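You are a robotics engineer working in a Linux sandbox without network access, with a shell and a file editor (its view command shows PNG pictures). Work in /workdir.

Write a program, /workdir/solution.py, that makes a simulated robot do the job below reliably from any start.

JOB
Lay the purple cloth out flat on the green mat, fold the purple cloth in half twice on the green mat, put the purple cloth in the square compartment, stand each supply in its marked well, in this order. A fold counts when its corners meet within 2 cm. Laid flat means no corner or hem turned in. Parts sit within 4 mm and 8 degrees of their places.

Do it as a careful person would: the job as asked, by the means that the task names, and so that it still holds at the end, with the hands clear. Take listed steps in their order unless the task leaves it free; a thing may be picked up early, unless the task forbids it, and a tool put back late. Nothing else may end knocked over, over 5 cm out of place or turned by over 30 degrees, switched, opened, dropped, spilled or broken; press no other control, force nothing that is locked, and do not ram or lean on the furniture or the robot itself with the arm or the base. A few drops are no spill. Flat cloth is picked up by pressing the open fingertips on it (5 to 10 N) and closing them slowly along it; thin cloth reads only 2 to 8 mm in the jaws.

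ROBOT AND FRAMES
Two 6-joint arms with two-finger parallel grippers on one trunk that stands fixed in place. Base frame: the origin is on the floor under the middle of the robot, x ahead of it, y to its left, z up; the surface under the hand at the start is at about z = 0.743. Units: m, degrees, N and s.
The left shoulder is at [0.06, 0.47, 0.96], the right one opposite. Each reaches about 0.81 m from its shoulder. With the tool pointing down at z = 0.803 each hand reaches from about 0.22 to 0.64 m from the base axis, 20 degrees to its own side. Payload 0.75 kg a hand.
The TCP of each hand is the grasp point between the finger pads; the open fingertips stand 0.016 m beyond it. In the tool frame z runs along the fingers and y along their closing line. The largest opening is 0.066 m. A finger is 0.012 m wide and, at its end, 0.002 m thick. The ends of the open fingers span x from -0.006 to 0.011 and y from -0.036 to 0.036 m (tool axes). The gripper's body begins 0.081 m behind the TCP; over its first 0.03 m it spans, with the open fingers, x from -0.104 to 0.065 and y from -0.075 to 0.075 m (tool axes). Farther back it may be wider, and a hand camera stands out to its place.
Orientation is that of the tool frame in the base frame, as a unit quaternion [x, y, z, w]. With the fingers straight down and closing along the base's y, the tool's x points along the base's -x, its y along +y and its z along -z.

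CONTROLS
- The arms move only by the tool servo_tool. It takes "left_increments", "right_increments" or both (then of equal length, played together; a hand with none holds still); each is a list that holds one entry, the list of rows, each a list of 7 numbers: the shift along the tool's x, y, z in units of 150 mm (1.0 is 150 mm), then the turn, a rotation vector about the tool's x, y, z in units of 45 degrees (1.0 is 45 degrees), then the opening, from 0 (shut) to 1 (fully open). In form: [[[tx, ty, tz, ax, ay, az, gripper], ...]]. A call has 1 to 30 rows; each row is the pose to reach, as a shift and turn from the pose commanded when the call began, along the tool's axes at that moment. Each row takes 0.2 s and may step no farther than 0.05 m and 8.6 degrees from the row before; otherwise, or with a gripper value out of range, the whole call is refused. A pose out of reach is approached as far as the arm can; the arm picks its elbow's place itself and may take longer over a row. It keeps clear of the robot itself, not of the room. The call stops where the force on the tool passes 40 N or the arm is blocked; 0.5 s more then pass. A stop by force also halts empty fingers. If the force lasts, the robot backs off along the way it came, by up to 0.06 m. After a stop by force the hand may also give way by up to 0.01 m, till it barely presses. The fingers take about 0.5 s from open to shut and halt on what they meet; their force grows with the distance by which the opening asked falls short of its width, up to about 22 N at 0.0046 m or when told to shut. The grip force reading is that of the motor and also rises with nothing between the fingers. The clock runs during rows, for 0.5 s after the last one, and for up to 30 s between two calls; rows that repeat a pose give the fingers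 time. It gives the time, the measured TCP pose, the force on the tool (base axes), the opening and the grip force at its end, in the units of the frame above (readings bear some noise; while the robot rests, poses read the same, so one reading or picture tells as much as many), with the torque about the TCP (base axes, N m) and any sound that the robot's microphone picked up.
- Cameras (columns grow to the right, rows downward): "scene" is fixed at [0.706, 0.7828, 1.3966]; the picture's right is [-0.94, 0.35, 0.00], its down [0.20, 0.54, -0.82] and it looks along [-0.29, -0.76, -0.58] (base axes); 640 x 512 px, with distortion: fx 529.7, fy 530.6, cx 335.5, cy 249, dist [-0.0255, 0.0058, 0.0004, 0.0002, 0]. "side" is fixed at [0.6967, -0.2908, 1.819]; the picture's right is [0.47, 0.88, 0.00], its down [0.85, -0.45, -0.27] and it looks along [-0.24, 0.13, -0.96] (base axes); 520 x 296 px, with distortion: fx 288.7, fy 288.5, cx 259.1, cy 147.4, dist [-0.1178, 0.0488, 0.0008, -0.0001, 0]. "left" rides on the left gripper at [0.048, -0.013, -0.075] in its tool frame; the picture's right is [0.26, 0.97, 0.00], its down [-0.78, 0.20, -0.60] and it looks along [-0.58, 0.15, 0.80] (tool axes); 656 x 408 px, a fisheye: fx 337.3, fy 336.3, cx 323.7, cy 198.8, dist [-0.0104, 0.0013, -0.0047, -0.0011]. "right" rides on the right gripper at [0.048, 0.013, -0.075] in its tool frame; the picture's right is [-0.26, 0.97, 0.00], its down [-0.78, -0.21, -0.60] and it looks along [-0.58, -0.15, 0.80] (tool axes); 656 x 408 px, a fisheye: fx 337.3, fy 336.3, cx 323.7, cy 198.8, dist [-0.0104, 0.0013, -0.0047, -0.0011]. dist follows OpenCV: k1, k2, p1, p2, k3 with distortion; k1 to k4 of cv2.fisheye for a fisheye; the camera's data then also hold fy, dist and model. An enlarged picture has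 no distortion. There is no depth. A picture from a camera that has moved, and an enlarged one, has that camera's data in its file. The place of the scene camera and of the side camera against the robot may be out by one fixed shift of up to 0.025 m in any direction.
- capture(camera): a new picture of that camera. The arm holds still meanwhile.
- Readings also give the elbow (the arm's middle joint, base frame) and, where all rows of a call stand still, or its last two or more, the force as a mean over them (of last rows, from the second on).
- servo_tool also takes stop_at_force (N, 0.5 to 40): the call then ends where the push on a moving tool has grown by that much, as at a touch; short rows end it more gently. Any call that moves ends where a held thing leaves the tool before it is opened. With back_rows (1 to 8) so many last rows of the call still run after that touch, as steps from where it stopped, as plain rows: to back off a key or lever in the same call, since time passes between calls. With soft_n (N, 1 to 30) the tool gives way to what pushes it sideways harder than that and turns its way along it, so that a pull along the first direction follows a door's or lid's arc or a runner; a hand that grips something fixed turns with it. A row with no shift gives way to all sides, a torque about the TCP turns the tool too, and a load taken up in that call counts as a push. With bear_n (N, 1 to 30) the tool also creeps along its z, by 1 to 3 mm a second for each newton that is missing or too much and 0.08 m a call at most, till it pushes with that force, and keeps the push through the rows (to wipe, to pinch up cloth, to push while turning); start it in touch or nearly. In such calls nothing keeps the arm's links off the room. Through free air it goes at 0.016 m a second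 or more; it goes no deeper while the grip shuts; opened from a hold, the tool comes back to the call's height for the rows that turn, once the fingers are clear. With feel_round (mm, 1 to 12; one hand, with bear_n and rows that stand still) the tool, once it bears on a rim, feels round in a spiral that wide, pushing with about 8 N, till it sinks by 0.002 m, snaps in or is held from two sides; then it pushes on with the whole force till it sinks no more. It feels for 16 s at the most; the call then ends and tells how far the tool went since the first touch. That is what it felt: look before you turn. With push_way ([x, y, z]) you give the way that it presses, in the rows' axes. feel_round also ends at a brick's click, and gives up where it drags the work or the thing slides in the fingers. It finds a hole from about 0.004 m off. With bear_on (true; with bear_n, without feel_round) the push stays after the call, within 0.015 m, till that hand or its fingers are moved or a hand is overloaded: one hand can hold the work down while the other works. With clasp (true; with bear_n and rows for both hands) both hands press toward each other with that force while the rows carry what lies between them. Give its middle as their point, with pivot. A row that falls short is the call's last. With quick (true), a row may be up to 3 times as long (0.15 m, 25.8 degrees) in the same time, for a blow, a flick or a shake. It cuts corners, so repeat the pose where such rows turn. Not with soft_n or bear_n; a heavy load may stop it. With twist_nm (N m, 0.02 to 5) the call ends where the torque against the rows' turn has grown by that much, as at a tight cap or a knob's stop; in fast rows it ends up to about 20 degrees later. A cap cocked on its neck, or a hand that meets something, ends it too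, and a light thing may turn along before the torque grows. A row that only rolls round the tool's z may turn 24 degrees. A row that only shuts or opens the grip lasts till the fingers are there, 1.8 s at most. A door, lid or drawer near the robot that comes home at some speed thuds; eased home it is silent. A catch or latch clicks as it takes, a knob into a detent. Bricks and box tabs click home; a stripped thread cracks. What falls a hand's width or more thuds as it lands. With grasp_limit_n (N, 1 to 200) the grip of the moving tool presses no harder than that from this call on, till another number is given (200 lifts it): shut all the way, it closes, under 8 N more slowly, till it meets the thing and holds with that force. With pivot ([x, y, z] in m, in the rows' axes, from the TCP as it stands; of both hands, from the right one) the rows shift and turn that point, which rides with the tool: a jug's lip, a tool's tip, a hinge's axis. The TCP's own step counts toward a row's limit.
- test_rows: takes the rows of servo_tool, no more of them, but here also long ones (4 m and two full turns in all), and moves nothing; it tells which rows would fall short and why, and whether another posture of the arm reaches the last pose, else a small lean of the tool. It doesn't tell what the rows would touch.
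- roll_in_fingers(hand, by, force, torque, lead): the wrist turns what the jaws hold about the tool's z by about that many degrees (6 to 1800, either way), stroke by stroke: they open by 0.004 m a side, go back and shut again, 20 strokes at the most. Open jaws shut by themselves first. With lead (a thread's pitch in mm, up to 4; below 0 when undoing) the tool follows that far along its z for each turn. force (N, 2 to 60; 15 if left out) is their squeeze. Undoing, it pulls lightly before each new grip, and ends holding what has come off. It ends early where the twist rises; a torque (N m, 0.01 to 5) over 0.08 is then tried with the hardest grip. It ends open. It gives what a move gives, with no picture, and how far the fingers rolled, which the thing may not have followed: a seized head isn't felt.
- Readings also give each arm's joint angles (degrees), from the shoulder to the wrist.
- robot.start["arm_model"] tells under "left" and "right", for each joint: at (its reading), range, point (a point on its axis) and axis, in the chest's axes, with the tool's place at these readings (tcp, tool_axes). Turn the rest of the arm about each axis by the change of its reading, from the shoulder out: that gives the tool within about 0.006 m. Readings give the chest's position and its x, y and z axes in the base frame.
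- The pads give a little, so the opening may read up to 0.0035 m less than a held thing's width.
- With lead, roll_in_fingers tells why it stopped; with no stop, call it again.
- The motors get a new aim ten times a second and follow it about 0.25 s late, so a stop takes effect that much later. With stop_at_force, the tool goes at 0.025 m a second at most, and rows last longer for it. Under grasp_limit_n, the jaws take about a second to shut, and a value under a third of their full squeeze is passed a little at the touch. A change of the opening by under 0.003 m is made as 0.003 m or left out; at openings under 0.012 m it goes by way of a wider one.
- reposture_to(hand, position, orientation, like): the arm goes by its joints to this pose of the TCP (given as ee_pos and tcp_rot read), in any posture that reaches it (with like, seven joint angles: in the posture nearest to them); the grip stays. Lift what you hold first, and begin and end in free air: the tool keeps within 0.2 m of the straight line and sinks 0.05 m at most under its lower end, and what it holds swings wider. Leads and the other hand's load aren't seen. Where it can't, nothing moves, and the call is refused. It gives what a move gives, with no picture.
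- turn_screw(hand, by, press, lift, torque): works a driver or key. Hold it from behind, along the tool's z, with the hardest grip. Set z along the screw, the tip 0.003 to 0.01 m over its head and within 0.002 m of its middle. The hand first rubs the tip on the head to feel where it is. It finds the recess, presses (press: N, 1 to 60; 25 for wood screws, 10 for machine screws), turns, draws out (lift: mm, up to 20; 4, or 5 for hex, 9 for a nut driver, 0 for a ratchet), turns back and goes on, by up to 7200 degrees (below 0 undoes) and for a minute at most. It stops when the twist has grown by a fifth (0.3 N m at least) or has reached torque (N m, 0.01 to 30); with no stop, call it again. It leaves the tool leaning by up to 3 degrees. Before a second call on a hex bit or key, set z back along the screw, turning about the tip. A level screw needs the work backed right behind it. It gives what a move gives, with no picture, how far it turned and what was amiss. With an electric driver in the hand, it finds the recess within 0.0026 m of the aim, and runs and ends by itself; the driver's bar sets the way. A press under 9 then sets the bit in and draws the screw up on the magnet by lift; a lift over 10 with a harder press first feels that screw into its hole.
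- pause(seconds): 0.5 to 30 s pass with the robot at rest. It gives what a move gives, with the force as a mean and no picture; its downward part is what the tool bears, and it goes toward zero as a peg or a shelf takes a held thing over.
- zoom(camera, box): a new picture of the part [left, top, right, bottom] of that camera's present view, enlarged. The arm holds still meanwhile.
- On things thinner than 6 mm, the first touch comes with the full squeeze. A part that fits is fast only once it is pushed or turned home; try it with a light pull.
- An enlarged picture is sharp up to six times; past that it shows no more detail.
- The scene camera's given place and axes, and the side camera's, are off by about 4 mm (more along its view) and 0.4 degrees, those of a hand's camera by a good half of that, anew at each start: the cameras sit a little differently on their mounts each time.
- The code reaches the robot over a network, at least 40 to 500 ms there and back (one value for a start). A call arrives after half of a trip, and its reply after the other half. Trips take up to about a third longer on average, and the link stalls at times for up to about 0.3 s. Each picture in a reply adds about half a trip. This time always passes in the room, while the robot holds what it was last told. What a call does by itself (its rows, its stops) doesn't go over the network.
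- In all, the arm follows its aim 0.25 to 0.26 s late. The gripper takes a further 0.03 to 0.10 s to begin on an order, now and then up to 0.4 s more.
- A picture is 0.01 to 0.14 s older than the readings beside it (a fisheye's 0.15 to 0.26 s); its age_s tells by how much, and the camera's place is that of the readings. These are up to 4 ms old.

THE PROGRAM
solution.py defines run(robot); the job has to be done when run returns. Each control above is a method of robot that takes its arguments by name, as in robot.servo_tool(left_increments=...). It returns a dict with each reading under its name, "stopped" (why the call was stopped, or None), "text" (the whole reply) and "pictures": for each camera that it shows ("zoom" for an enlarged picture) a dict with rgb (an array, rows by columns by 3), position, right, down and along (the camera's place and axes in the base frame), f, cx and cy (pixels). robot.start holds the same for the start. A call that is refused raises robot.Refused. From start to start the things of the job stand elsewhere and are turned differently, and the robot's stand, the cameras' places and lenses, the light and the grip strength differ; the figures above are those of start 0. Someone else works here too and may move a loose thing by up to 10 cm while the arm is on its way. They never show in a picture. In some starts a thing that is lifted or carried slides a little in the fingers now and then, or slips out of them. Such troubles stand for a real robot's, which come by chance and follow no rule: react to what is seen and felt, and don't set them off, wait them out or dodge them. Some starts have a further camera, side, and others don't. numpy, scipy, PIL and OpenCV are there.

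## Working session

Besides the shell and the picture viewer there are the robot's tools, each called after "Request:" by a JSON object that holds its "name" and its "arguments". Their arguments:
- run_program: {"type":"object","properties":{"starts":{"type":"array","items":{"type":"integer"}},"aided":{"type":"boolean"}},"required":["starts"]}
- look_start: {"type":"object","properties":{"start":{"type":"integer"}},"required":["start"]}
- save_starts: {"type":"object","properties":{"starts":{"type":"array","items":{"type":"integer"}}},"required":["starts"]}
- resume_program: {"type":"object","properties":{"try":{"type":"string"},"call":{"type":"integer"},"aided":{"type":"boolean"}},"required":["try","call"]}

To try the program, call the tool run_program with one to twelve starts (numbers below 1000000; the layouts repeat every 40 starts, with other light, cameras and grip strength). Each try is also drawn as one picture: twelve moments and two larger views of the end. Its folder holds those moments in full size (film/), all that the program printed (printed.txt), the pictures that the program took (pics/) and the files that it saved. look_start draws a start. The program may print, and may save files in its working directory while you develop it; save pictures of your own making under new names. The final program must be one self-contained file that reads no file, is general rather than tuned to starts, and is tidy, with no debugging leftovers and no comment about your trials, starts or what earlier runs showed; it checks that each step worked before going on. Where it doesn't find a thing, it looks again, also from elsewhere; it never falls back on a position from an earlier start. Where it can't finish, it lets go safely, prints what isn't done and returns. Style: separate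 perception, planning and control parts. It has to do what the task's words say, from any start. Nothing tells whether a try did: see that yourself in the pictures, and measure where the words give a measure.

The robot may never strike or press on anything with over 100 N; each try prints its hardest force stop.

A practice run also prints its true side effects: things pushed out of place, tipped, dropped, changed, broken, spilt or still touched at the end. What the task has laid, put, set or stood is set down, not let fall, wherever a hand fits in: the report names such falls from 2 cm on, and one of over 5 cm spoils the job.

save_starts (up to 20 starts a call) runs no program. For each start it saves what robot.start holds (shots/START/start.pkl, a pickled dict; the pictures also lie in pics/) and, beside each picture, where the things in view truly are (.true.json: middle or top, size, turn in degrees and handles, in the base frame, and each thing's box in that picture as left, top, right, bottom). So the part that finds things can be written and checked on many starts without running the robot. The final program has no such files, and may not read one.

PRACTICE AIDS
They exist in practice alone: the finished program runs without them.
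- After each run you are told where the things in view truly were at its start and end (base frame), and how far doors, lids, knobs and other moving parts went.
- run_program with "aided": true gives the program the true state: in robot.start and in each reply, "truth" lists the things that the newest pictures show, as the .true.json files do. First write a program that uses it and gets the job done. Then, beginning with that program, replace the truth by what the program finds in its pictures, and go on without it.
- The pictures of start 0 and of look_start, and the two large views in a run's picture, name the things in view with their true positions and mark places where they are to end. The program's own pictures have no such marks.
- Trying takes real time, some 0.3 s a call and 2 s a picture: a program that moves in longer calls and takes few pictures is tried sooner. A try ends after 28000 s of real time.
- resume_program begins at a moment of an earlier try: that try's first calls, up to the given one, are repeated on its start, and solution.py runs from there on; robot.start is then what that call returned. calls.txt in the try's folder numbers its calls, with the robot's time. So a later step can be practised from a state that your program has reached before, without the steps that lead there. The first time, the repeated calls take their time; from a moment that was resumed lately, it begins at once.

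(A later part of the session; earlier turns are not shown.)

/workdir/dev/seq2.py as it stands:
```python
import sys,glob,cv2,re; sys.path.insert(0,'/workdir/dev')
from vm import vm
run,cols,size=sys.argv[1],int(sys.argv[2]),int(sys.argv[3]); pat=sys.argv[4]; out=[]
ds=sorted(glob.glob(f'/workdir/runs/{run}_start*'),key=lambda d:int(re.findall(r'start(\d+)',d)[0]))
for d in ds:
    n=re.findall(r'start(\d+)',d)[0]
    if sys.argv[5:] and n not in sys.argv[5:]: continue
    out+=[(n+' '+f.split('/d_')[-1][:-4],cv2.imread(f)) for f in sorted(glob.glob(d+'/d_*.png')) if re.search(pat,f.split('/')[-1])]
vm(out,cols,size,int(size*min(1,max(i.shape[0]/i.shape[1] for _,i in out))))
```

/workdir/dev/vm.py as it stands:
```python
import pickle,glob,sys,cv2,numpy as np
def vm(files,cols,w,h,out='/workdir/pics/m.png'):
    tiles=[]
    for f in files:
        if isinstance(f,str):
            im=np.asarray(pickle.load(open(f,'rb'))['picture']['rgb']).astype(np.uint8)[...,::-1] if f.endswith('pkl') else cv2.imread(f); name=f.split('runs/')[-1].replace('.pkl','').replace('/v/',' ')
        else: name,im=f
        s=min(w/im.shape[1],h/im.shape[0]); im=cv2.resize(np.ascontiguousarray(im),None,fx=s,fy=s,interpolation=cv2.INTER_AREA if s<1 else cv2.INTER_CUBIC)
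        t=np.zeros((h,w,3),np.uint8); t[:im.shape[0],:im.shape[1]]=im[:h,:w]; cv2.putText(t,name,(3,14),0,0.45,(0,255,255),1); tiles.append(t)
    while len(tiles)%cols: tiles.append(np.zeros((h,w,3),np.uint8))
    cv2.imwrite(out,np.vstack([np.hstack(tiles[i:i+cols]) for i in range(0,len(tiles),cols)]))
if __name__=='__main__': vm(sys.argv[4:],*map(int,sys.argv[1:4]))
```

View /workdir/pics/m.png

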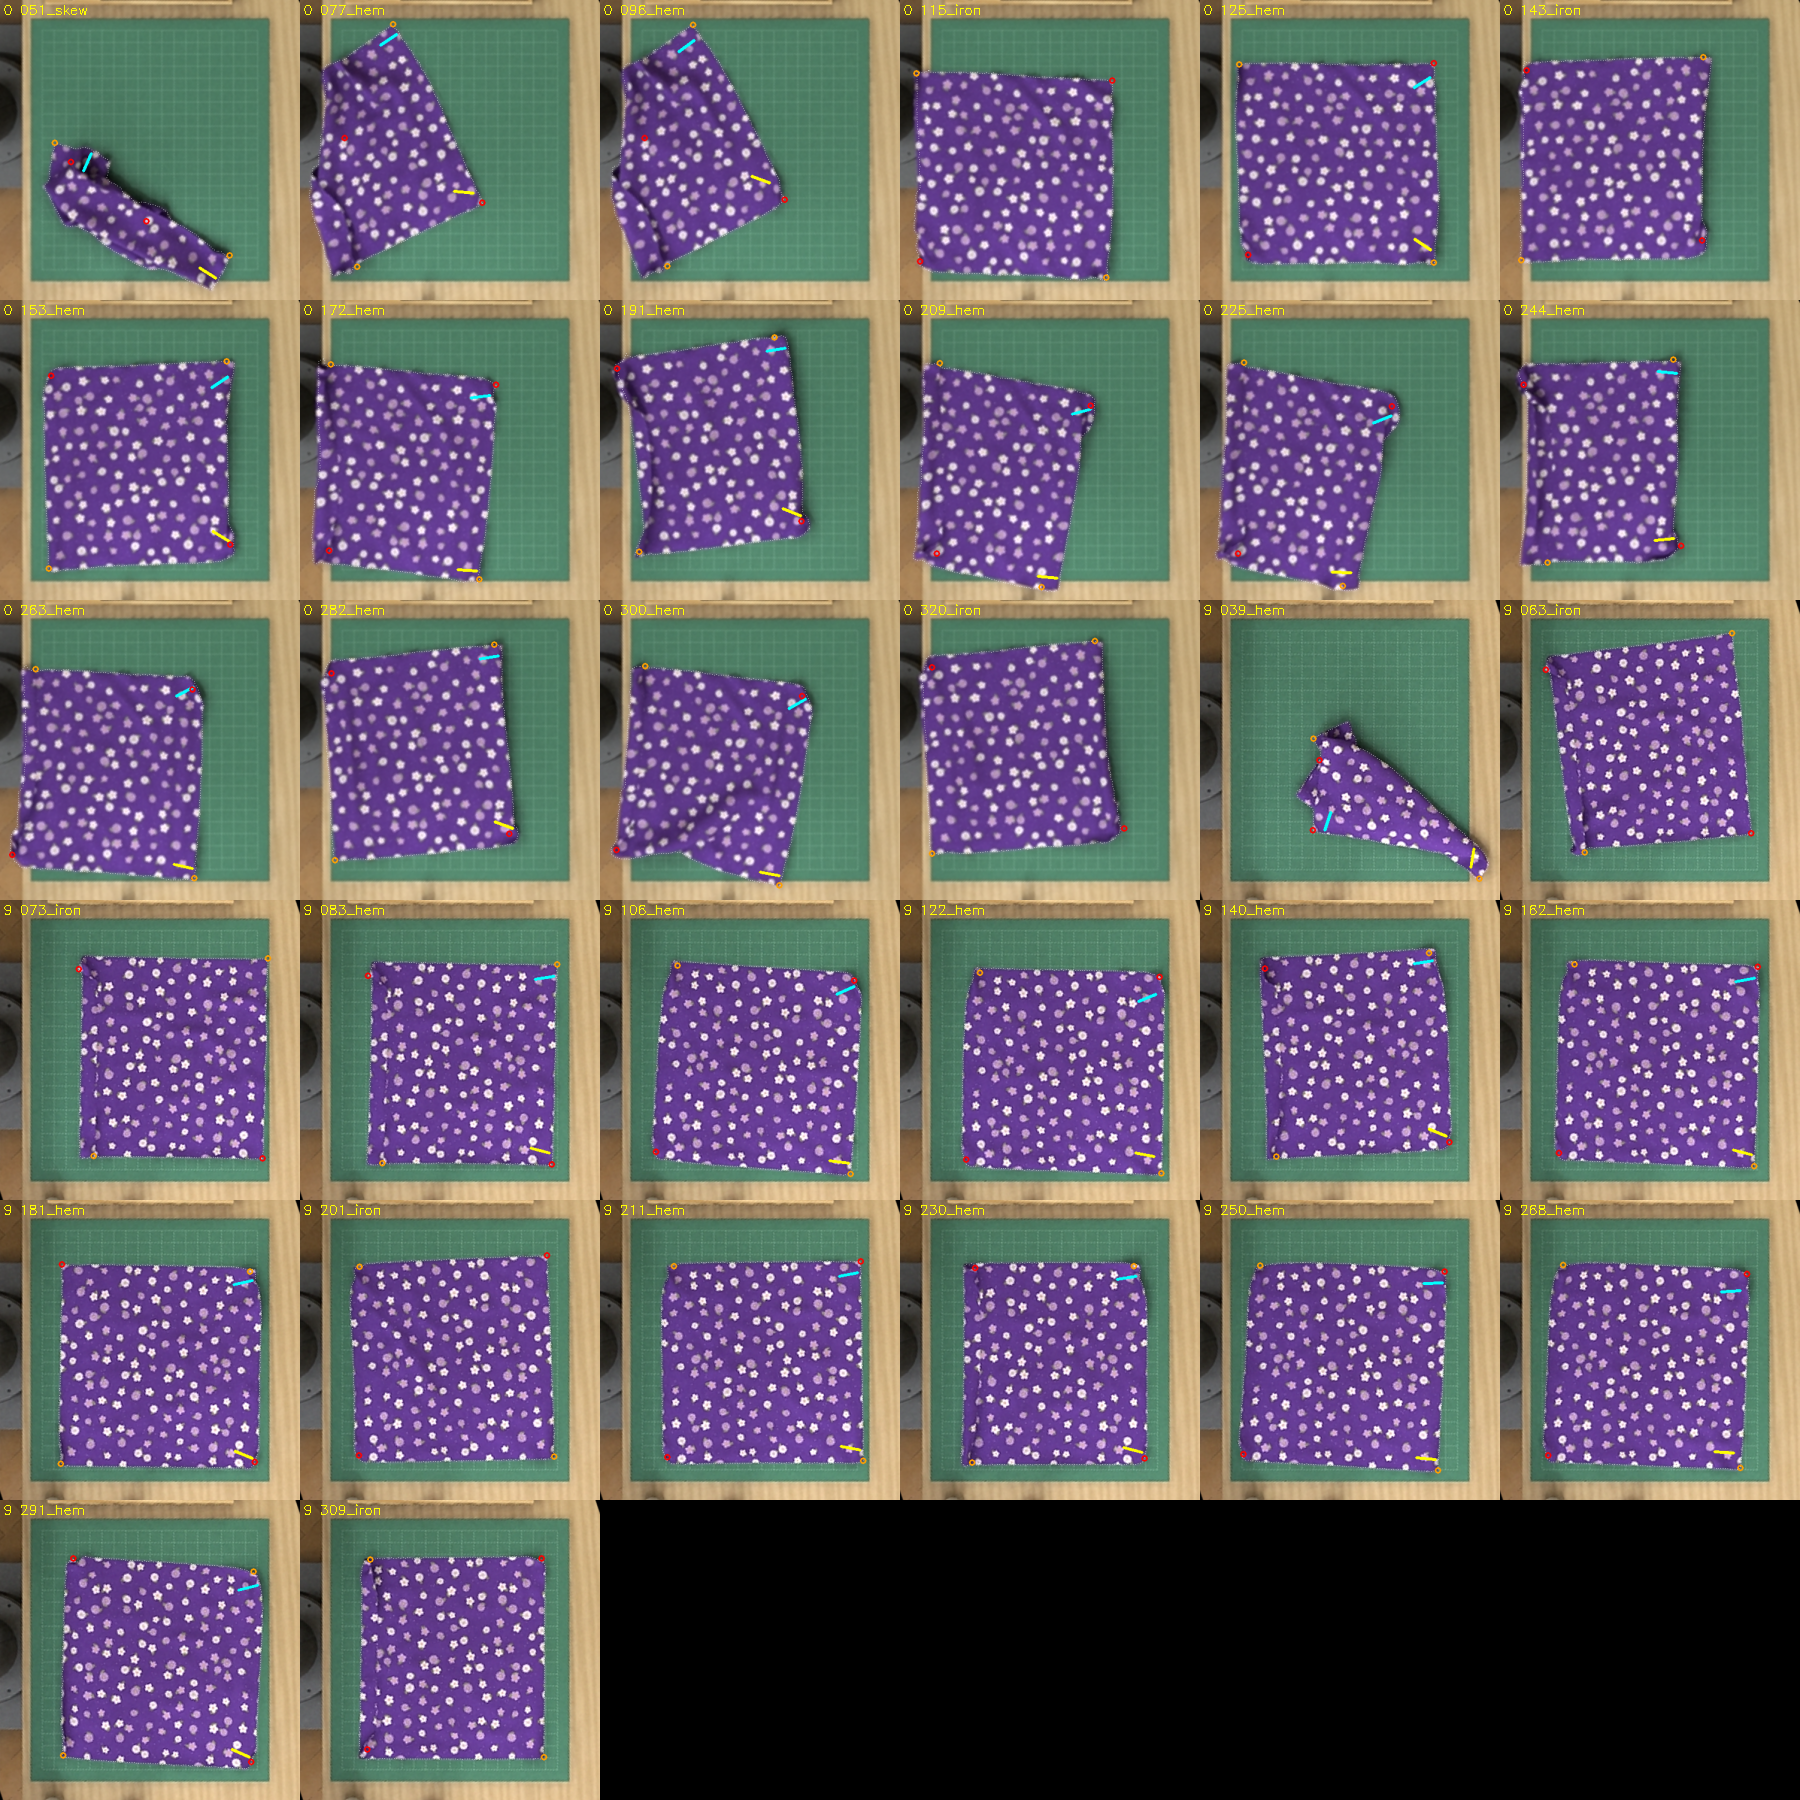

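```bash
cd /workdir/dev; python3 seq2.py 022 6 320 "curled|F1|_Sr|F2|box" 1 3 15 6
```

```text
(no output)
```

View /workdir/pics/m.png

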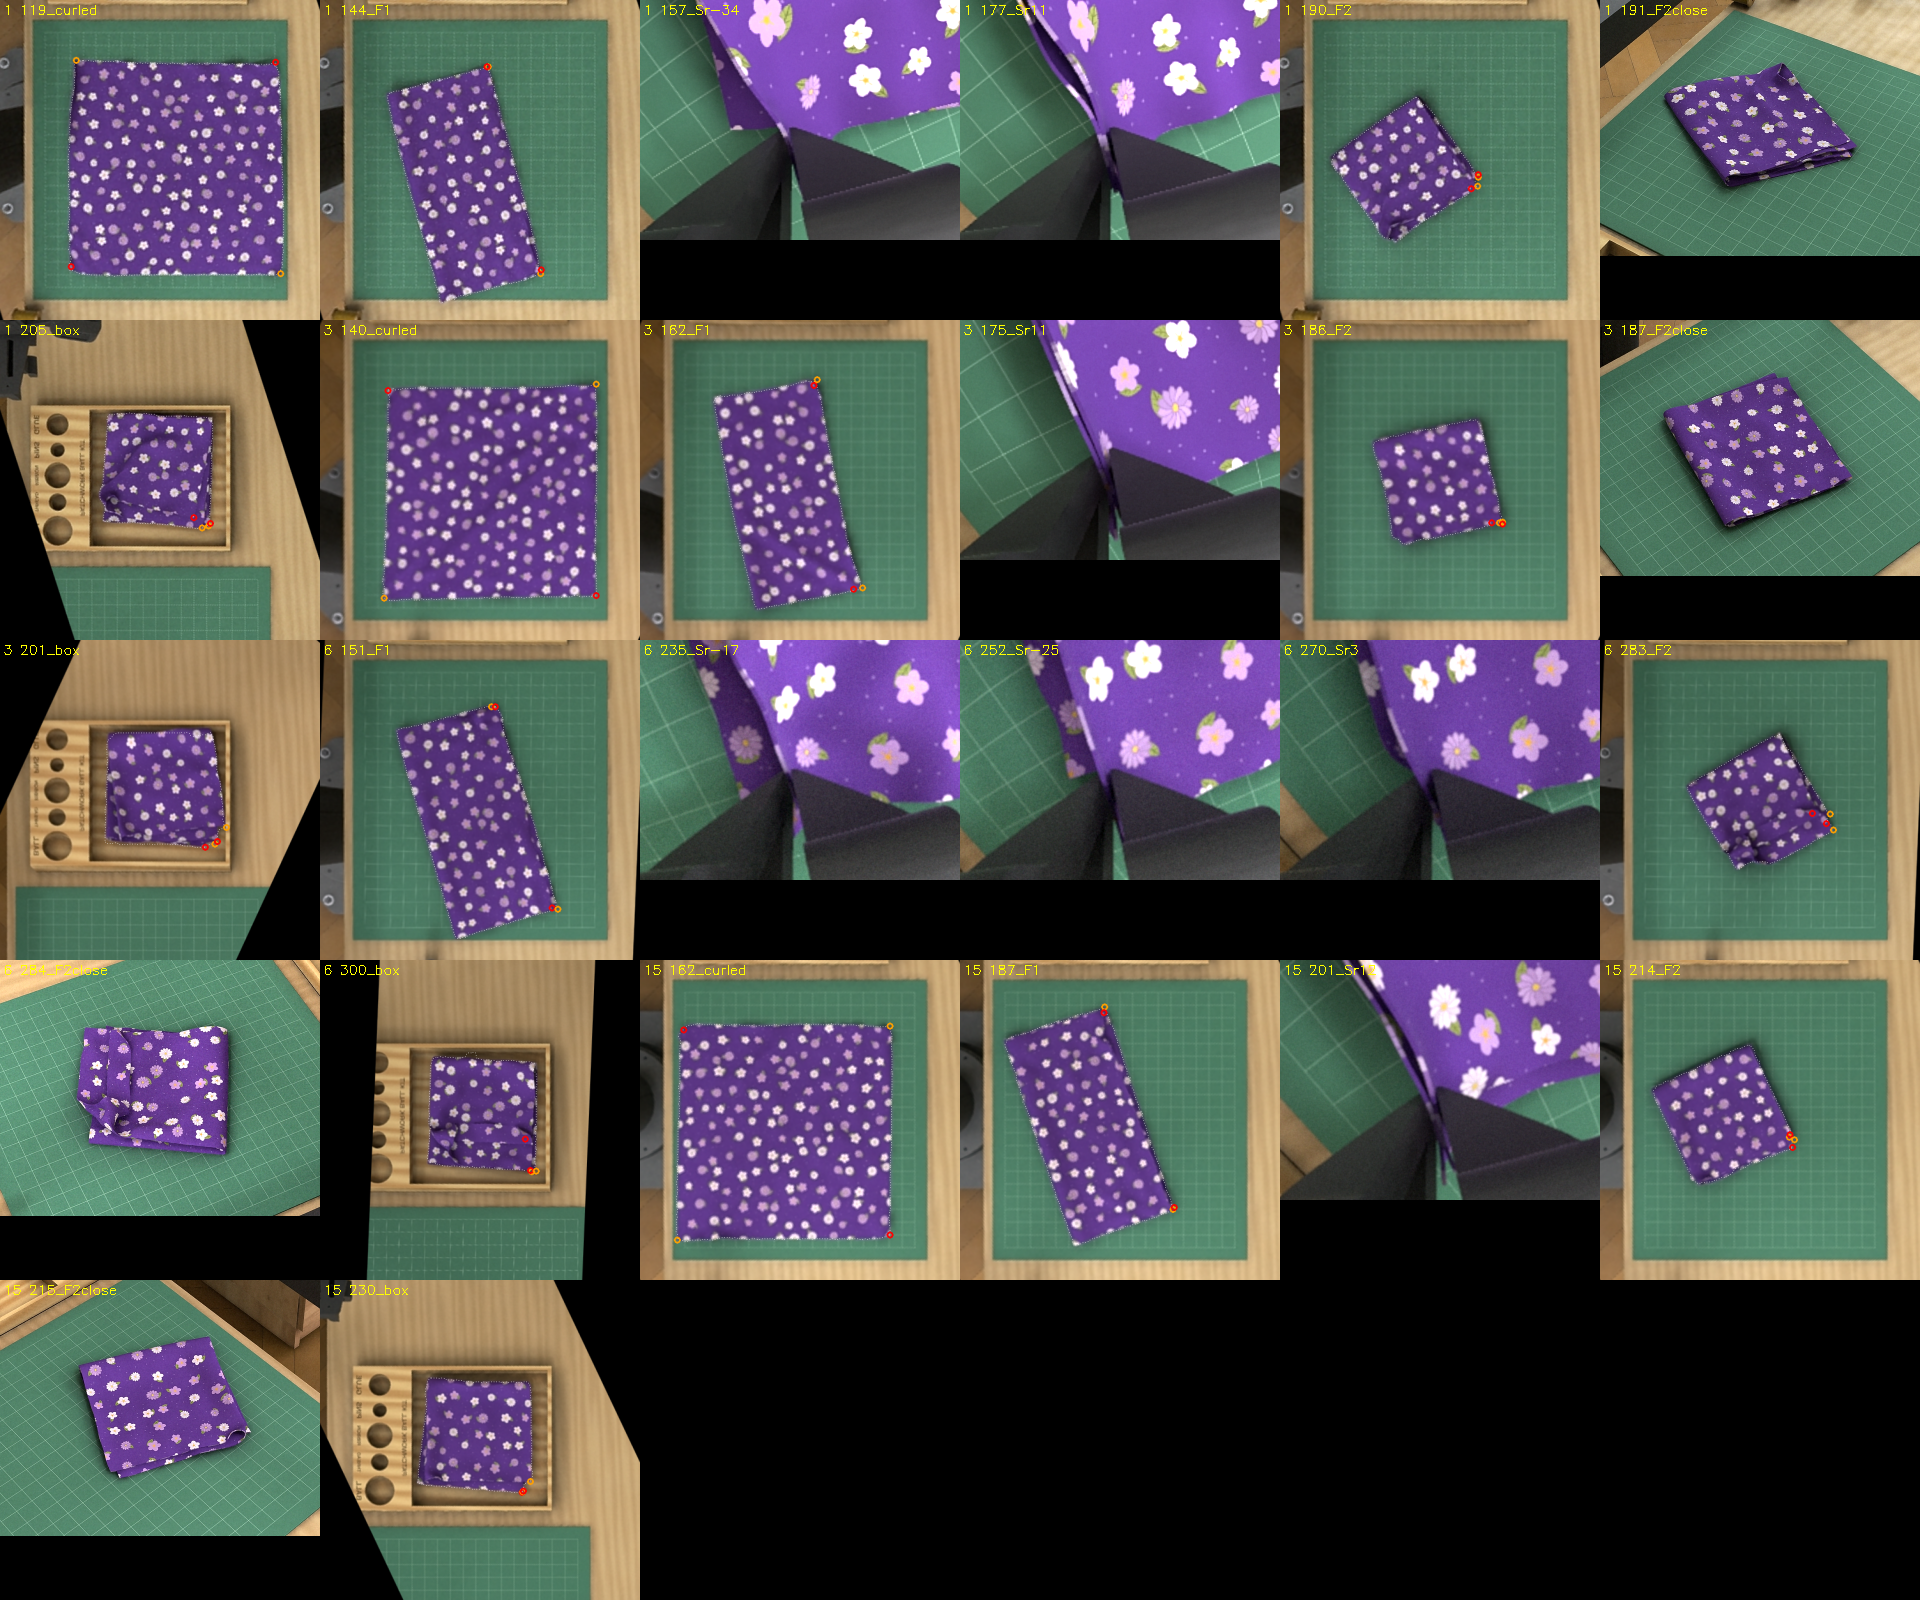

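```bash
cd /workdir/dev; cat harness.py; cat src/60_rig.py; cat tr.py
```

```text
# ---------------- development harness (not part of the final program)
import os, pickle, time, traceback
np.set_printoptions(suppress=True, precision=4, linewidth=200)
_T0 = time.time()
def say(*a):
    with open("log.txt", "a") as f: print("[#%d %.0fs r%.0f]" % (SPY.n, SPY.time, time.time() - _T0), *a, file=f)
class Spy:
    def __init__(self, robot):
        self.robot = robot; self.start = dict(robot.start); self.Refused = robot.Refused; self.n = 0; self.time = 0; self.truth = {}; self.entries = []; self.mat = None
        self.note("start", {}, robot.start)
    def note(self, name, kw, r):
        for t in r.get("truth", []): self.truth[t["name"]] = t
        self.time = r.get("time", self.time)
        self.entries.append((self.n, name, kw, {k: v for k, v in r.items() if k != "pictures"}))
    def __getattr__(self, name):
        def call(**kw):
            if time.time() - _T0 > globals().get("DEADLINE", 2400): raise TimeoutError("practice time limit")
            r = getattr(self.robot, name)(**kw); self.n += 1; self.note(name, kw, r)
            extra = [l for l in r["text"].split("\n") if l and not l.startswith(("time", "left_", "right_", "chest", "stops so", "taken")) and "joints allow" not in l and " times;" not in l]
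            if extra: say("REPLY", name, extra)
            return r
        return call
_develop = Rig.develop
def _keep(self, camera, picture):
    view = _develop(self, camera, picture)
    if not any(picture is p for p in self.robot.start["pictures"].values()):
        os.makedirs("v", exist_ok=True); view.tag = "%03d_%s" % (SPY.n, camera)
        pickle.dump(dict(picture=picture, pose=view.pose, gain=self.gain[camera], truth=dict(SPY.truth), frame=self.frame, mat=getattr(SPY, "mat", None), tips={h: self.tips(h) for h in HANDS}, gap={h: self.gap(h) for h in HANDS}), open("v/%s.pkl" % view.tag, "wb"))
    return view
Rig.develop = _keep
def start_number():
    import re; return int(re.findall(r"start(\d+)", os.getcwd())[-1])
def checkpoint(rig, name, **extra):
    d = {k: v for k, v in rig.__dict__.items() if k not in ("robot", "arms", "state")}
    pickle.dump(dict(rig=d, arms={h: a.__dict__ for h, a in rig.arms.items()}, state={k: v for k, v in rig.state.items() if k != "pictures"}, start=SPY.start, n=SPY.n, mat=SPY.mat, truth=SPY.truth, extra=extra), open("ck_%s.pkl" % name, "wb"))
    say("CHECKPOINT", name)
def restore(path):
    c = pickle.load(open(path, "rb")); SPY.start = c["start"]; SPY.n = c["n"]; SPY.mat = c["mat"]; SPY.truth = {**c["truth"], **SPY.truth}
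    rig = Rig(SPY); rig.__dict__.update(c["rig"]); rig.state = c["state"]
    for h in HANDS: rig.arms[h].__dict__.update(c["arms"][h])
    return rig, c["mat"], c["extra"]
def true(points):
    return np.array(points) - np.array(SPY.truth["green mat"]["top"]) + SPY.mat
def true_corners():
    return true(SPY.truth["purple cloth"]["own_corners"])
def report(tag):
    if "purple cloth" in SPY.truth: say(tag, "open", SPY.truth["purple cloth"]["lies_open"], "corners(mm, mat)", ((true_corners() - SPY.mat) * 1000).round().astype(int).tolist())
_main = globals().get("run")
def run(robot):
    global SPY
    SPY = Spy(robot)
    try: (globals().get("experiment") or _main)(SPY)
    except Exception: say(traceback.format_exc()); print(traceback.format_exc().strip().split("\n")[-1][:200])
    finally: say("END"); pickle.dump(SPY.entries, open("log.pkl", "wb"))
def err(rig, goals):
    return {h[0]: ((rig.place(h) - t[:3, 3]) * 1000).round(1).tolist() for h, t in goals.items()}
_sil = Silhouette.__init__
def _sil_keep(self, views, *a, **k):
    _sil(self, views, *a, **k); self.views = views
Silhouette.__init__ = _sil_keep
def draw(shape, hold, name, marks=()):
    g = Grid(shape.grid.xy.mean((0, 1)), min(0.25, shape.grid.xy.shape[0] * shape.grid.step / 2), 0.001); v = max(shape.views, key=lambda v: -v.pose[2, 2])
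    im = np.ascontiguousarray(np.clip(v.from_above(v.rgb, at_height(g.xy, MAT_Z + 0.002)) * 1.2, 0, 255).astype(np.uint8)[..., ::-1])
    P = lambda p: tuple(int(round(x)) for x in g.cell(p))
    if shape.found:
        for p in shape.outline[::2]: cv2.circle(im, P(p), 0, (255, 255, 255))
    for h, t in hold.items(): cv2.line(im, P(t[:3, 3] - t[:3, 1] * 0.016), P(t[:3, 3] + t[:3, 1] * 0.016), (0, 255, 255) if h == "left" else (255, 255, 0), 3)
    for p in marks: cv2.drawMarker(im, P(p), (0, 255, 0), 0, 8)
    if "purple cloth" in SPY.truth:
        for k, c in enumerate(true_corners()): cv2.circle(im, P(c), 4, (0, 0, 255) if k % 2 else (0, 160, 255), 2)
    cv2.imwrite("d_%03d_%s.png" % (SPY.n, name), im)
def snapshot(rig, mat, name):
    report(name)
    v = rig.look_at("scene", np.vstack([at_height(box_corners(mat, 0.2), MAT_Z), [rig.place(h) for h in HANDS]]))
    cv2.imwrite("d_%03d_%s.png" % (SPY.n, name), np.clip(v.rgb[..., ::-1] * 1.2, 0, 255).astype(np.uint8))
def resume():
    import glob
    for f in sorted(glob.glob("/workdir/runs/*/log.pkl"), reverse=True):
        cks = glob.glob(f[:-7] + "ck_*.pkl")
        if not cks or "start%d/" % start_number() not in f and "start%d_" % start_number() not in f: continue
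        for n, _, _, r in pickle.load(open(f, "rb")):
            if "left_ee_pos" in r and abs(r["time"] - SPY.start["time"]) < 2.0 and length(np.array(r["left_ee_pos"]) - SPY.start["left_ee_pos"]) < 0.002:
                say("RESUME", f); now = SPY.start; rig, mat, _ = restore(cks[0]); rig.state = now; SPY.n = 0
                for h in HANDS: rig.opening[h] = float(np.clip(now[h + "_opening"], 0, 0.066)); rig.reposture(h, parking_pose(rig, h))
                checkpoint(rig, "resumed"); return rig, mat
    raise Exception("no checkpoint for %s in %s" % (SPY.start["time"], os.getcwd()))
def keep(view, name):
    cv2.imwrite("d_%03d_%s.png" % (SPY.n, name), np.clip(view.rgb[..., ::-1] * 1.3, 0, 255).astype(np.uint8))
def closeup(rig, p, name, half=0.05, camera="scene"):
    keep(rig.look_at(camera, np.asarray(p) + np.array(list(itertools.product((-half, half), repeat=3)))), name)
def mm(v): return (np.asarray(v) * 1000).round().astype(int).tolist()
# ======================================================================================
# Control: motion and cameras
# ======================================================================================

ROW_SHIFT = 0.049
ROW_TURN = math.radians(8.4)
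JOINT_FRICTION = np.radians([0.15, 0.9, 0.5, 0.25, 0.3, 0.3])
JOINT_STIFFNESS = np.array([150.0, 500.0, 420.0, 40.0, 80.0, 40.0])
USUAL_POSTURE = [0.0, 0.0, 0.0, 90.0, 0.0, 80.0, 0.0]


class Rig:
    """Moves the fingertips to true poses in the table frame and takes corrected pictures.

    The table frame is the base frame, turned about the mat's middle to lie square with the mat.
    """

    def __init__(self, robot):
        self.robot = robot
        self.state = robot.start
        self.fixed = [c for c in ("scene", "side") if c in robot.start["pictures"]]
        self.gain = {}
        self.camera_fix = {c: np.eye(4) for c in self.fixed}
        self.opening = {h: float(np.clip(self.state[h + "_opening"], 0, FULL_OPENING)) for h in HANDS}
        self.droop = {h: np.zeros(6) for h in HANDS}
        self.adrift = set()
        self.set_frame(np.eye(4))
        self.command = {h: self.base_reading(h) for h in HANDS}

    def set_frame(self, frame):
        self.frame = frame
        start = self.robot.start
        chest = frame @ pose(start["chest position"], np.array(start["chest axes"]).T)
        self.arms = {h: Arm(start["arm_model"][h], chest) for h in HANDS}

    # ---- readings

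    def base_reading(self, hand):
        return pose(self.state[hand + "_ee_pos"], Rotation.from_quat(self.state[hand + "_tcp_rot"]).as_matrix())

    def reading(self, hand):
        return self.frame @ self.base_reading(hand)

    def tips(self, hand):
        return self.arms[hand].tips_at(self.reading(hand))

    def place(self, hand):
        return self.tips(hand)[:3, 3]

    def gap(self, hand):
        return self.state[hand + "_opening"]

    def force(self, hand):
        return self.frame[:3, :3] @ self.state.get(hand + "_mean force", self.state[hand + "_force"])

    # ---- motion

    def pause(self, seconds=0.5):
        self.state = self.robot.pause(seconds=seconds)

    def commands_for(self, hand, path, rest):
        """Base-frame commands that lead the joints by their friction and droop along a fingertip path."""
        arm, before, commands = self.arms[hand], self.reading(hand), []
        for tips in path:
            aim = arm.reading_for(tips)
            jacobian = arm.jacobian(aim)
            travel = np.linalg.lstsq(jacobian, twist_between(before, aim), rcond=0.01)[0]
            lead = JOINT_FRICTION * np.tanh(travel / JOINT_FRICTION * 2)
            commands.append(nudge(jacobian @ (lead + self.droop[hand]), aim[:3, 3]) @ aim)
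            before = aim
        if rest:
            commands += [commands[-1], nudge(arm.jacobian(before) @ self.droop[hand], before[:3, 3]) @ before]
        return [np.linalg.inv(self.frame) @ c for c in commands]

    def send(self, commands, openings, **options):
        """Play base-frame commands, split so that every row and call is within the limits."""
        hands = list(commands)
        stretch = 3 if options.get("quick") else 1
        rows, before = [], self.command
        for k in range(len(commands[hands[0]])):
            moves = {h: twist_between(before[h], commands[h][k]) for h in hands}
            parts = int(max(max(length(m[:3]) / ROW_SHIFT, length(m[3:]) / ROW_TURN)
                            for m in moves.values()) / stretch) + 1
            rows += [{h: (nudge(moves[h] * part / parts, before[h][:3, 3]) @ before[h],
                          openings[h][min(k, len(openings[h]) - 1)]) for h in hands}
                     for part in range(1, parts + 1)]
            before = {h: commands[h][k] for h in hands}
        for first in range(0, len(rows), 30):
            increments = {}
            for h in hands:
                origin, listed = np.linalg.inv(self.command[h]), []
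                for row in rows[first:first + 30]:
                    self.command[h], self.opening[h] = row[h]
                    step = origin @ self.command[h]
                    listed.append([*(step[:3, 3] / 0.15), *(np.degrees(turn_vector(step[:3, :3])) / 45),
                                   np.clip(self.opening[h] / FULL_OPENING, 0, 1)])
                increments[h + "_increments"] = [np.array(listed).tolist()]
            self.state = self.robot.servo_tool(**increments, **options)
            if self.state["stopped"] or "out of reach" in self.state["text"]:
                self.command.update({h: self.base_reading(h) for h in hands})
                self.adrift.update(hands)
                return False
        return True

    def reposture(self, hand, tips):
        """Go by the joints to a pose in free air; after that the commanded pose is known exactly."""
        command = self.commands_for(hand, [tips], True)[-1]
        try:
            self.state = self.robot.reposture_to(hand=hand, position=command[:3, 3].tolist(), like=USUAL_POSTURE,
                                                 orientation=Rotation.from_matrix(command[:3, :3]).as_quat().tolist())
        except self.robot.Refused:
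            return
        self.command[hand] = self.base_reading(hand) if self.state["stopped"] else command
        self.adrift.discard(hand)

    def follow(self, paths, opening=None, rest=False, **options):
        """Play fingertip paths of equal length, one pose a row; False if the robot stopped short.

        `opening` is a width, or one width a row. With `rest` the arms end without drift.
        """
        commands = {h: self.commands_for(h, path, rest) for h, path in paths.items()}
        openings = {h: np.atleast_1d(self.opening[h] if opening is None else opening) for h in paths}
        return self.send(commands, openings, **options)

    def route(self, stops, pace=0.045):
        """Paths through each hand's list of poses, the hands passing their n-th poses together."""
        paths = {h: [self.tips(h)] for h in stops}
        for leg in zip(*stops.values()):
            moves = [twist_between(paths[h][-1], t) for h, t in zip(stops, leg)]
            count = int(max(max(length(m[:3]) / pace, length(m[3:]) / (0.92 * ROW_TURN)) for m in moves)) + 1
            for h, t in zip(stops, leg):
                paths[h] += self.arms[h].sweep(paths[h][-1], t, count)
        return {h: path[1:] for h, path in paths.items()}

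    def go(self, stops, opening=None, pace=0.045, rest=False, **options):
        """Move through free air; coming to rest also teaches how far the joints droop."""
        done = self.follow(self.route(stops, pace), opening, rest, **options)
        if done and rest:
            for h, poses in stops.items():
                self.droop[h] += 0.7 * np.clip(self.joint_error(h, poses[-1]), -0.04, 0.04)
        return done

    def joint_error(self, hand, tips):
        aim = self.arms[hand].reading_for(tips)
        return np.linalg.lstsq(self.arms[hand].jacobian(aim), twist_between(self.reading(hand), aim), rcond=0.01)[0]

    def settle(self, goals, tolerance, tries=3):
        """Correct the hands' poses until their fingertips are within the tolerance."""
        for _ in range(tries):
            if all(length(self.place(h) - t[:3, 3]) < tolerance for h, t in goals.items()):
                break
            self.go({h: [t] for h, t in goals.items()}, rest=True)

    def push_along(self, shifts, opening=None, **options):
        """Play shifts from the present commands, one a row, as for pressing or gripping where the arms stand."""
        commands = {h: [shifted(self.command[h], s @ self.frame[:3, :3]) for s in rows] for h, rows in shifts.items()}
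        openings = {h: np.atleast_1d(self.opening[h] if opening is None else opening) for h in shifts}
        return self.send(commands, openings, **options)

    def work_fingers(self, twists, openings):
        """Play twists about the fingertips from the present commands, going on where cloth slips in the jaws."""
        back = np.linalg.inv(self.frame)
        commands = {h: [back @ nudge(twist, self.place(h)) @ self.frame @ self.command[h] for twist in rows]
                    for h, rows in twists.items()}
        done = 0
        while done < len(openings):
            if self.send({h: rows[done:] for h, rows in commands.items()}, {h: openings[done:] for h in commands}):
                break
            slipped = re.search(r"stopped in row (\d+).*held thing", self.state["text"])
            if not slipped:
                return False
            done += max(int(slipped.group(1)) - 1, 1)
        return True

    def push(self, shifts, opening=None, rows=1, **options):
        return self.push_along({h: [shift] * rows for h, shift in shifts.items()}, opening, **options)

    def give(self, hand, force):
        """The shift of the command that makes the soft joints exert this force at the fingertips."""
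        lever = self.arms[hand].jacobian(self.reading(hand))[:3]
        return lever @ (lever.T @ force / JOINT_STIFFNESS)

    def grip(self, hands, opening, **options):
        return self.push({h: np.zeros(3) for h in hands}, opening, np.size(opening), **options)

    # ---- pictures

    def develop(self, camera, picture):
        view = View(picture, self.frame)
        fix = self.camera_fix[camera] if camera in self.fixed else self.arms[camera].correction(self.reading(camera))
        view.pose = fix @ view.nominal
        if self.gain.get(camera) is None:
            self.gain[camera] = colour_gain(view)
        if self.gain[camera] is not None:
            view.rgb = view.rgb * self.gain[camera]
        return view

    def first_view(self, camera):
        return self.develop(camera, self.robot.start["pictures"][camera])

    def look(self, camera):
        return self.develop(camera, self.robot.capture(camera=camera)["pictures"][camera])

    def look_at(self, camera, points):
        """A fixed camera's picture, enlarged to the part that holds the points."""
        whole = self.first_view(camera)
        pixels = whole.project(points)
        low = np.clip(pixels.min(0), 0, whole.size - 40)
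        high = np.clip(pixels.max(0), low + 40, whole.size)
        box = [int(v) for v in (*low, *high)]
        return self.develop(camera, self.robot.zoom(camera=camera, box=box)["pictures"]["zoom"])
import pickle,sys,numpy as np,glob
run,st,a,b=sys.argv[1],sys.argv[2],int(sys.argv[3]),int(sys.argv[4])
E=pickle.load(open(f'/workdir/runs/{run}_start{st}/log.pkl','rb')); last=None
for n,name,kw,r in E:
    if a<=n<=b:
        t=[t for t in r.get('truth',[]) if t['name']=='purple cloth']
        if t:
            c=((np.array(t[0]['own_corners'])-[0,0,.743])*1000).round().astype(int)
            if last is not None and (c==last).all() : continue
            last=c; print(n,name[:5],'c0',c[0].tolist(),'rel',(c[1:]-c[0]).tolist(),'top',round(t[0]['top_z']*1000-743),[round(r.get(h+'_opening',0)*1000,1) for h in('left','right')])
```

```bash
cd /workdir/dev; ls old; ls -d ../runs/02[01]*; cat old/e14*.py | cut -c1-260; grep -h RES ../runs/021_start9*/log.txt | cut -c1-220 | head -50
```

```text
a1.py
a10.py
a11.py
a12.py
a2.py
a3.py
a4.py
a5.py
a6.py
a7.py
a8.py
a9.py
base.py
cal.pkl
common.py
common2.py
common3.py
common4.py
e1.py
e10.py
e11.py
e12.py
e13.py
e14.py
e2.py
e3.py
e4.py
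e5.py
e6.py
e7.py
e8.py
e9.py
e_cal.py
seq.py
src_0730
t1.py
t2.py
t3.py
t4.py
t5.py
../runs/020_start9
../runs/021_start9
def experiment(robot):
    rig, mat = resume(); shape = picture(rig, mat, "F1"); q = shape.quadrangle(); q = np.roll(q, -near_edge(q)[0], 0)
    ends = {"left": (q[3], q[0]), "right": (q[2], q[1])}
    for s, bl, br, sl, sr in ((0.022, 20, 21, 1.6, 2.0), (0.09, 20, 20, 2.2, 1.5), (0.022, 21, 21, 2.2, 2.8)):
        d = {h: at_height(unit(b - a), 0) for h, (a, b) in ends.items()}; ways = {h: -np.cross(d[h], UP) * SIDE[h] for h in HANDS}
        hems = {h: P3(ends[h][0]) + s * d[h] for h in HANDS}; bites = {"left": bl / 1000, "right": br / 1000}
        lay_back(rig, nip2(rig, hems, ways, {h: bearing(d[h]) for h in HANDS}, bites, {"left": sl / 1000, "right": sr / 1000}, "%s_%s" % (sl, sr), film=2), ways)
[#0 191s r79] RESUME /workdir/runs/019_start9/log.pkl
[#14 214s r140] RES half [([10, 2], 9.0, [1.0, 1.0], 0.0077), ([17, 1], -12.0, [1.0, 3.0], 0.007)]
[#20 217s r166] RES nip 1.6_2.0 [0.0022, 0.0019] [[[-20, -4, 16], [-26, 2, 17]], [[11, -1, 14], [20, -10, -8]]]
[#29 228s r201] RES half [([14, 1], 12.6, [-2.0, 13.0], 0.009), ([16, 1], -8.7, [-1.0, 10.0], 0.0099)]
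[#35 232s r228] RES nip 2.2_1.5 [0.0026, 0.0019] [[[-99, -24, -15], [-101, -22, -29]], [[74, -18, -32], [96, -16, -37]]]
[#47 246s r280] RES half [([16, 1], 12.5, [-1.0, 3.0], 0.0083), ([17, 1], -16.8, [0.0, 1.0], 0.0074)]
[#53 249s r303] RES nip 2.2_2.8 [0.0019, 0.0019] [[[-36, 4, 12], [-43, -16, -29]], [[10, 0, 20], [33, -16, -36]]]
```

```bash
cd /workdir/dev; mv e15.py old/; cat src/70_calibrate.py src/30_cloth_view.py; cat build.sh
```

```text
# ======================================================================================
# Control: calibration on the mat
# ======================================================================================

# Fingertip poses for sighting the mat: ahead of its middle, outward, up, yaw toward the inside, tilt.
SIGHTING_POSES = ((-0.10, 0.17, 0.20, 25, 0), (-0.10, 0.15, 0.09, 10, 0), (0.06, 0.17, 0.09, 85, 0),
                  (0.02, 0.13, 0.06, 50, 30), (-0.09, 0.17, 0.07, 75, 10))


def parking_pose(rig, hand):
    arm = rig.arms[hand]
    return pose(at_height(arm.shoulder + 0.30 * heading(8 * SIDE[hand]), MAT_Z + 0.26), tool_axes())


def park(rig, hands=HANDS):
    """Raise the hands and swing them out of the fixed cameras' view of the mat."""
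    stops = {}
    for h in hands:
        raised = at_height(rig.place(h), max(rig.place(h)[2], MAT_Z + 0.13))
        yaw, lean = yaw_and_lean(rig.tips(h)[:3, :3])
        stops[h] = [rig.arms[h].reaching(raised, yaw, length(lean)), parking_pose(rig, h)]
    rig.go(stops)
    for h in rig.adrift.intersection(hands):
        rig.reposture(h, parking_pose(rig, h))


def locate_mat(rig):
    """Fix the table frame on the mat and correct the fixed cameras; gives the mat's middle."""
    for camera in rig.fixed * 2:
        found = find_mat(rig.look(camera))
        if found:
            break
    else:
        raise Setback("the green mat was not found")
    mat, yaw = found
    rig.set_frame(nudge(np.array([0, 0, 0, 0, 0, -math.radians(yaw)]), mat))
    for camera in rig.fixed:
        view = rig.look_at(camera, at_height(box_corners(mat, MAT_HALF + 0.03), MAT_Z))
        sighting = sight_on_mat(view, mat, view.eye, twist_prior(0.03, 1.0))
        if sighting:
            rig.camera_fix[camera] = nudge(sighting[0], view.eye)
    return mat


def refine_arm(arm, view, reading, mat, use_grid=True):
    """Let the mat in a hand's picture refine that arm's model; False if the mat was not made out."""
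    view.pose = arm.correction(reading) @ view.nominal
    sighting = sight_on_mat(view, mat, reading[:3, 3], arm.certainty(reading), use_grid)
    if sighting:
        arm.learn(reading, *sighting)
        view.pose = arm.correction(reading) @ view.nominal
    return bool(sighting)


def calibrate_arms(rig, mat):
    """Sight the mat's border from several postures, then its grid, then the hand's own fingers."""
    shots = {h: [] for h in HANDS}
    for count, (ahead, outward, up, yaw, tilt) in enumerate(SIGHTING_POSES * 2):
        if count >= len(SIGHTING_POSES) and min(map(len, shots.values())) >= 4:
            break
        rig.go({h: [rig.arms[h].reaching(mat + [ahead, outward * SIDE[h], up], -yaw * SIDE[h], tilt)] for h in HANDS},
               opening=(0.06, 0.04)[count % 2], rest=True)
        for h in HANDS:
            view = rig.look(h)
            if refine_arm(rig.arms[h], view, rig.reading(h), mat, use_grid=False):
                shots[h].append((view, rig.reading(h), rig.gap(h)))
    for h, arm in rig.arms.items():
        if sum(refine_arm(arm, view, reading, mat) for view, reading, _ in shots[h]) < 2:
            raise Setback(f"the {h} hand's camera could not make out the mat")
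        for view, reading, _ in shots[h]:  #D
            view.pose = arm.correction(reading) @ view.nominal  #D
            q = sight_on_mat(view, mat, reading[:3, 3], arm.certainty(reading))  #D
            if q is None or length(q[0][:3]) > 0.0006: say("CAL", h, q and q[0] * [1000, 1000, 1000, 57, 57, 57])  #D
        for view, _, _ in shots[h]:
            view.pose = view.nominal
        arm.tip = pose(TIP - camera_seat(shots[h]))
        say("seat", h, (TIP - arm.tip[:3, 3]) * 1000, "droop", np.degrees(rig.droop[h]).round(2))  #D
# ======================================================================================
# Perception: the cloth
# ======================================================================================

CLOTH_SIDE = 0.33
OUTLINE_STEP = 0.002


def cloth_masks(view):
    """Where a picture shows the cloth, and where a dark part of the robot hides the table."""
    red, blue, bright = view.tints()
    purple = morph((blue > 0.28) & (red > -0.05) & (red < blue + 0.1), cv2.MORPH_OPEN, 1)
    petal = (bright > 95) & (blue > -0.08) & (red > -0.15) & (red < 0.45)
    leaf = (red < 0.02) & (blue < red - 0.25)
    grain = (view.eye[2] - MAT_Z) / view.focal[0]
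    cloth = purple | (petal & (ndimage.distance_transform_edt(~purple) * grain < 0.010))
    cloth = morph(cloth | (leaf & morph(cloth, cv2.MORPH_CLOSE, min(0.008 / grain, 20))), cv2.MORPH_CLOSE, 2)
    red, blue, bright = view.tints(1.5)
    dark = ~cloth & (red > -0.15) & (bright < np.where(blue > -0.22, 110, 55))
    return cloth, morph(morph(dark, cv2.MORPH_OPEN, 3), cv2.MORPH_DILATE, 4)


def evenly_spaced(loop, step):
    closed = np.vstack([loop, loop[:1]])
    run = np.append(0.0, np.cumsum(length(np.diff(closed, axis=0))))
    marks = np.arange(0.0, run[-1], step)
    return np.column_stack([np.interp(marks, run, closed[:, k]) for k in (0, 1)])


class Silhouette:
    """The cloth's shape from above, each part taken from the steepest view that shows it."""

    def __init__(self, views, centre, half=0.32, z=MAT_Z + 0.002):
        self.grid = Grid(centre, half, 0.001)
        points = at_height(self.grid.xy, z)
        vote = np.zeros(points.shape[:2])
        for view in views:
            cloth, hidden = cloth_masks(view)
            says = view.from_above(np.where(hidden, 0.0, 2.0 * cloth - 1), points)
            vote += says * unit(view.eye - points)[..., 2] ** 6
        self.known = vote != 0
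        loops = outlines(morph(morph(vote > 0, cv2.MORPH_CLOSE, 4), cv2.MORPH_OPEN, 1))
        self.mask = np.zeros(vote.shape, np.uint8)
        cv2.fillPoly(self.mask, [loop.astype(np.int32) for loop in loops[:1]], 1)
        self.area = self.mask.sum() * self.grid.step ** 2
        self.found = self.area > 0.002
        if self.found:
            self.centre = self.grid.xy[self.mask > 0].mean(0)
            loop = ndimage.gaussian_filter1d(self.grid.place(loops[0][::-1]), 1.0, axis=0, mode="wrap")
            self.outline = evenly_spaced(loop, OUTLINE_STEP)
            self.depths = (ndimage.distance_transform_edt(self.mask)
                           - ndimage.distance_transform_edt(1 - self.mask)) * self.grid.step

    def depth(self, xy):
        """How far inside the outline the points lie."""
        return sample(self.depths, self.grid.cell(np.atleast_2d(xy)))

    def entry(self, xy, inward):
        """Where a line through the point enters the cloth."""
        line = xy + np.arange(-0.04, 0.16, 0.001)[:, None] * inward
        return line[(self.depth(line) > 0).argmax()]

    def along(self, index, distance=0.0):
        """The outline's point at that distance anticlockwise from the given one."""
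        return self.outline[(index + int(round(distance / OUTLINE_STEP))) % len(self.outline)]

    def angles(self, scale):
        """The inner angle at each point of the outline, in degrees."""
        every = np.arange(len(self.outline))
        ahead, behind = (self.along(every, d) - self.outline for d in (scale, -scale))
        return np.degrees(np.arctan2((across(ahead) * behind).sum(1), (ahead * behind).sum(1))) % 360

    def tips(self):
        """Indices of the outline's pointed places."""
        angles = (self.angles(0.016) + self.angles(0.036)) / 2
        return np.flatnonzero((angles == ndimage.minimum_filter1d(angles, 21, mode="wrap")) & (angles < 150))

    def stretch(self, first, last):
        """The outline from one index anticlockwise to another."""
        return self.along(first + np.arange((last - first) % len(self.outline) + 1))

    def quadrangle(self):
        """The corners of four straight edges fitted to the outline: near left, near right, far right, far left."""
        corners = cv2.boxPoints(cv2.minAreaRect((self.outline * 1000).astype(np.float32))).astype(float) / 1000
        for _ in range(2):
            inward = across(unit(np.roll(corners, -1, 0) - corners))
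            nearest = ((self.outline[:, None] - corners) * inward).sum(-1).argmin(1)
            if np.bincount(nearest, minlength=4).min() < 8:
                break
            lines = np.array([cv2.fitLine(self.outline[nearest == k] * 1000, cv2.DIST_HUBER, 1.0, 0.01, 0.001)[:, 0]
                              for k in range(4)], float)
            normals = across(lines[:, :2])
            if np.abs((normals * inward).sum(1)).min() < 0.95:
                break
            offsets = (normals * lines[:, 2:]).sum(1) / 1000
            corners = np.array([np.linalg.solve(normals[[k - 1, k]], offsets[[k - 1, k]]) for k in range(4)])
        return np.roll(corners, -int(unit(np.roll(corners, -1, 0) - corners)[:, 1].argmin()), 0)

    def sides(self):
        corners = self.quadrangle()
        return length(np.roll(corners, -1, 0) - corners)

    def faults(self):
        """For each corner of the quadrangle and each edge after it: how far the outline strays from it."""
        corners = self.quadrangle()
        edges = [np.abs(self.depth(np.linspace(corners[k], corners[(k + 1) % 4], 40)[4:-4])).max() for k in range(4)]
        return length(self.outline[:, None] - corners).min(0), np.array(edges)

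    def agrees_with(self, view, point):
        """Whether a hand's picture shows the cloth round the point where this silhouette has it."""
        places = Grid(point, 0.07, 0.003).xy.reshape(-1, 2)
        pixels = view.project(at_height(places, point[2] + 0.003))
        cloth, hidden = (sample(mask, pixels) > 0.5 for mask in cloth_masks(view))
        depth = self.depth(places)
        telling = view.shows(pixels) & ~hidden & (np.abs(depth) > 0.012)
        return (cloth != (depth > 0))[telling].sum() <= 0.2 * telling.sum()


def edge_offset(view, point, inward, reach=0.03):
    """How far from the point, along `inward`, a hand's picture has the cloth's edge; or None."""
    cloth, hidden = cloth_masks(view)
    steps, found = np.arange(-reach, reach, 0.0005), []
    for aside in np.linspace(-0.006, 0.006, 5):
        pixels = view.project(point + aside * np.cross(inward, UP) + steps[:, None] * inward)
        first = (sample(cloth, pixels, 0.0) > 0.5).argmax()
        if first > 3 and sample(hidden, pixels[first - 3:first], 1.0).max() < 0.5:
            found.append(steps[first])
    return np.median(found) if found else None


def corner_ahead(view, point, ahead, aside):
    """The cloth's corner that lies farthest ahead of the point and to one side, from a hand's picture; or None."""
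    cloth, hidden = cloth_masks(view)
    pixels = np.vstack([np.zeros((0, 2))] + [loop for loop in outlines(cloth) if len(loop) > 60])
    offsets = view.on_plane(pixels, point[2]) - point
    near = (offsets @ ahead > 0.008) & (length(offsets) < 0.17)
    if not near.any():
        return None
    best = np.where(near, offsets @ (ahead + aside), -1.0).argmax()
    clear = view.shows(pixels[best], 4) and sample(morph(hidden, cv2.MORPH_DILATE, 3), pixels[[best]])[0] < 0.5
    return point + offsets[best] if clear else None
#!/bin/bash
# build.sh [experiment.py] : development build with harness;  build.sh final : plain program
cd /workdir/dev
python3 - "$@" <<'P'
import sys,glob
s="\n\n\n".join(open(f).read().strip("\n") for f in sorted(glob.glob('src/*.py')))+"\n"
open('lib.py','w').write(s+"\ndef say(*a): print(*a)\ndef report(*a): pass\n")
if sys.argv[1:]==['final']:
    s="".join(l for l in s.splitlines(True) if not l.rstrip().endswith('#D'))
else:
    s+=open('harness.py').read()+"".join(open(f).read() for f in sys.argv[1:])
compile(s,'solution.py','exec'); open('../solution.py','w').write(s)
P
```

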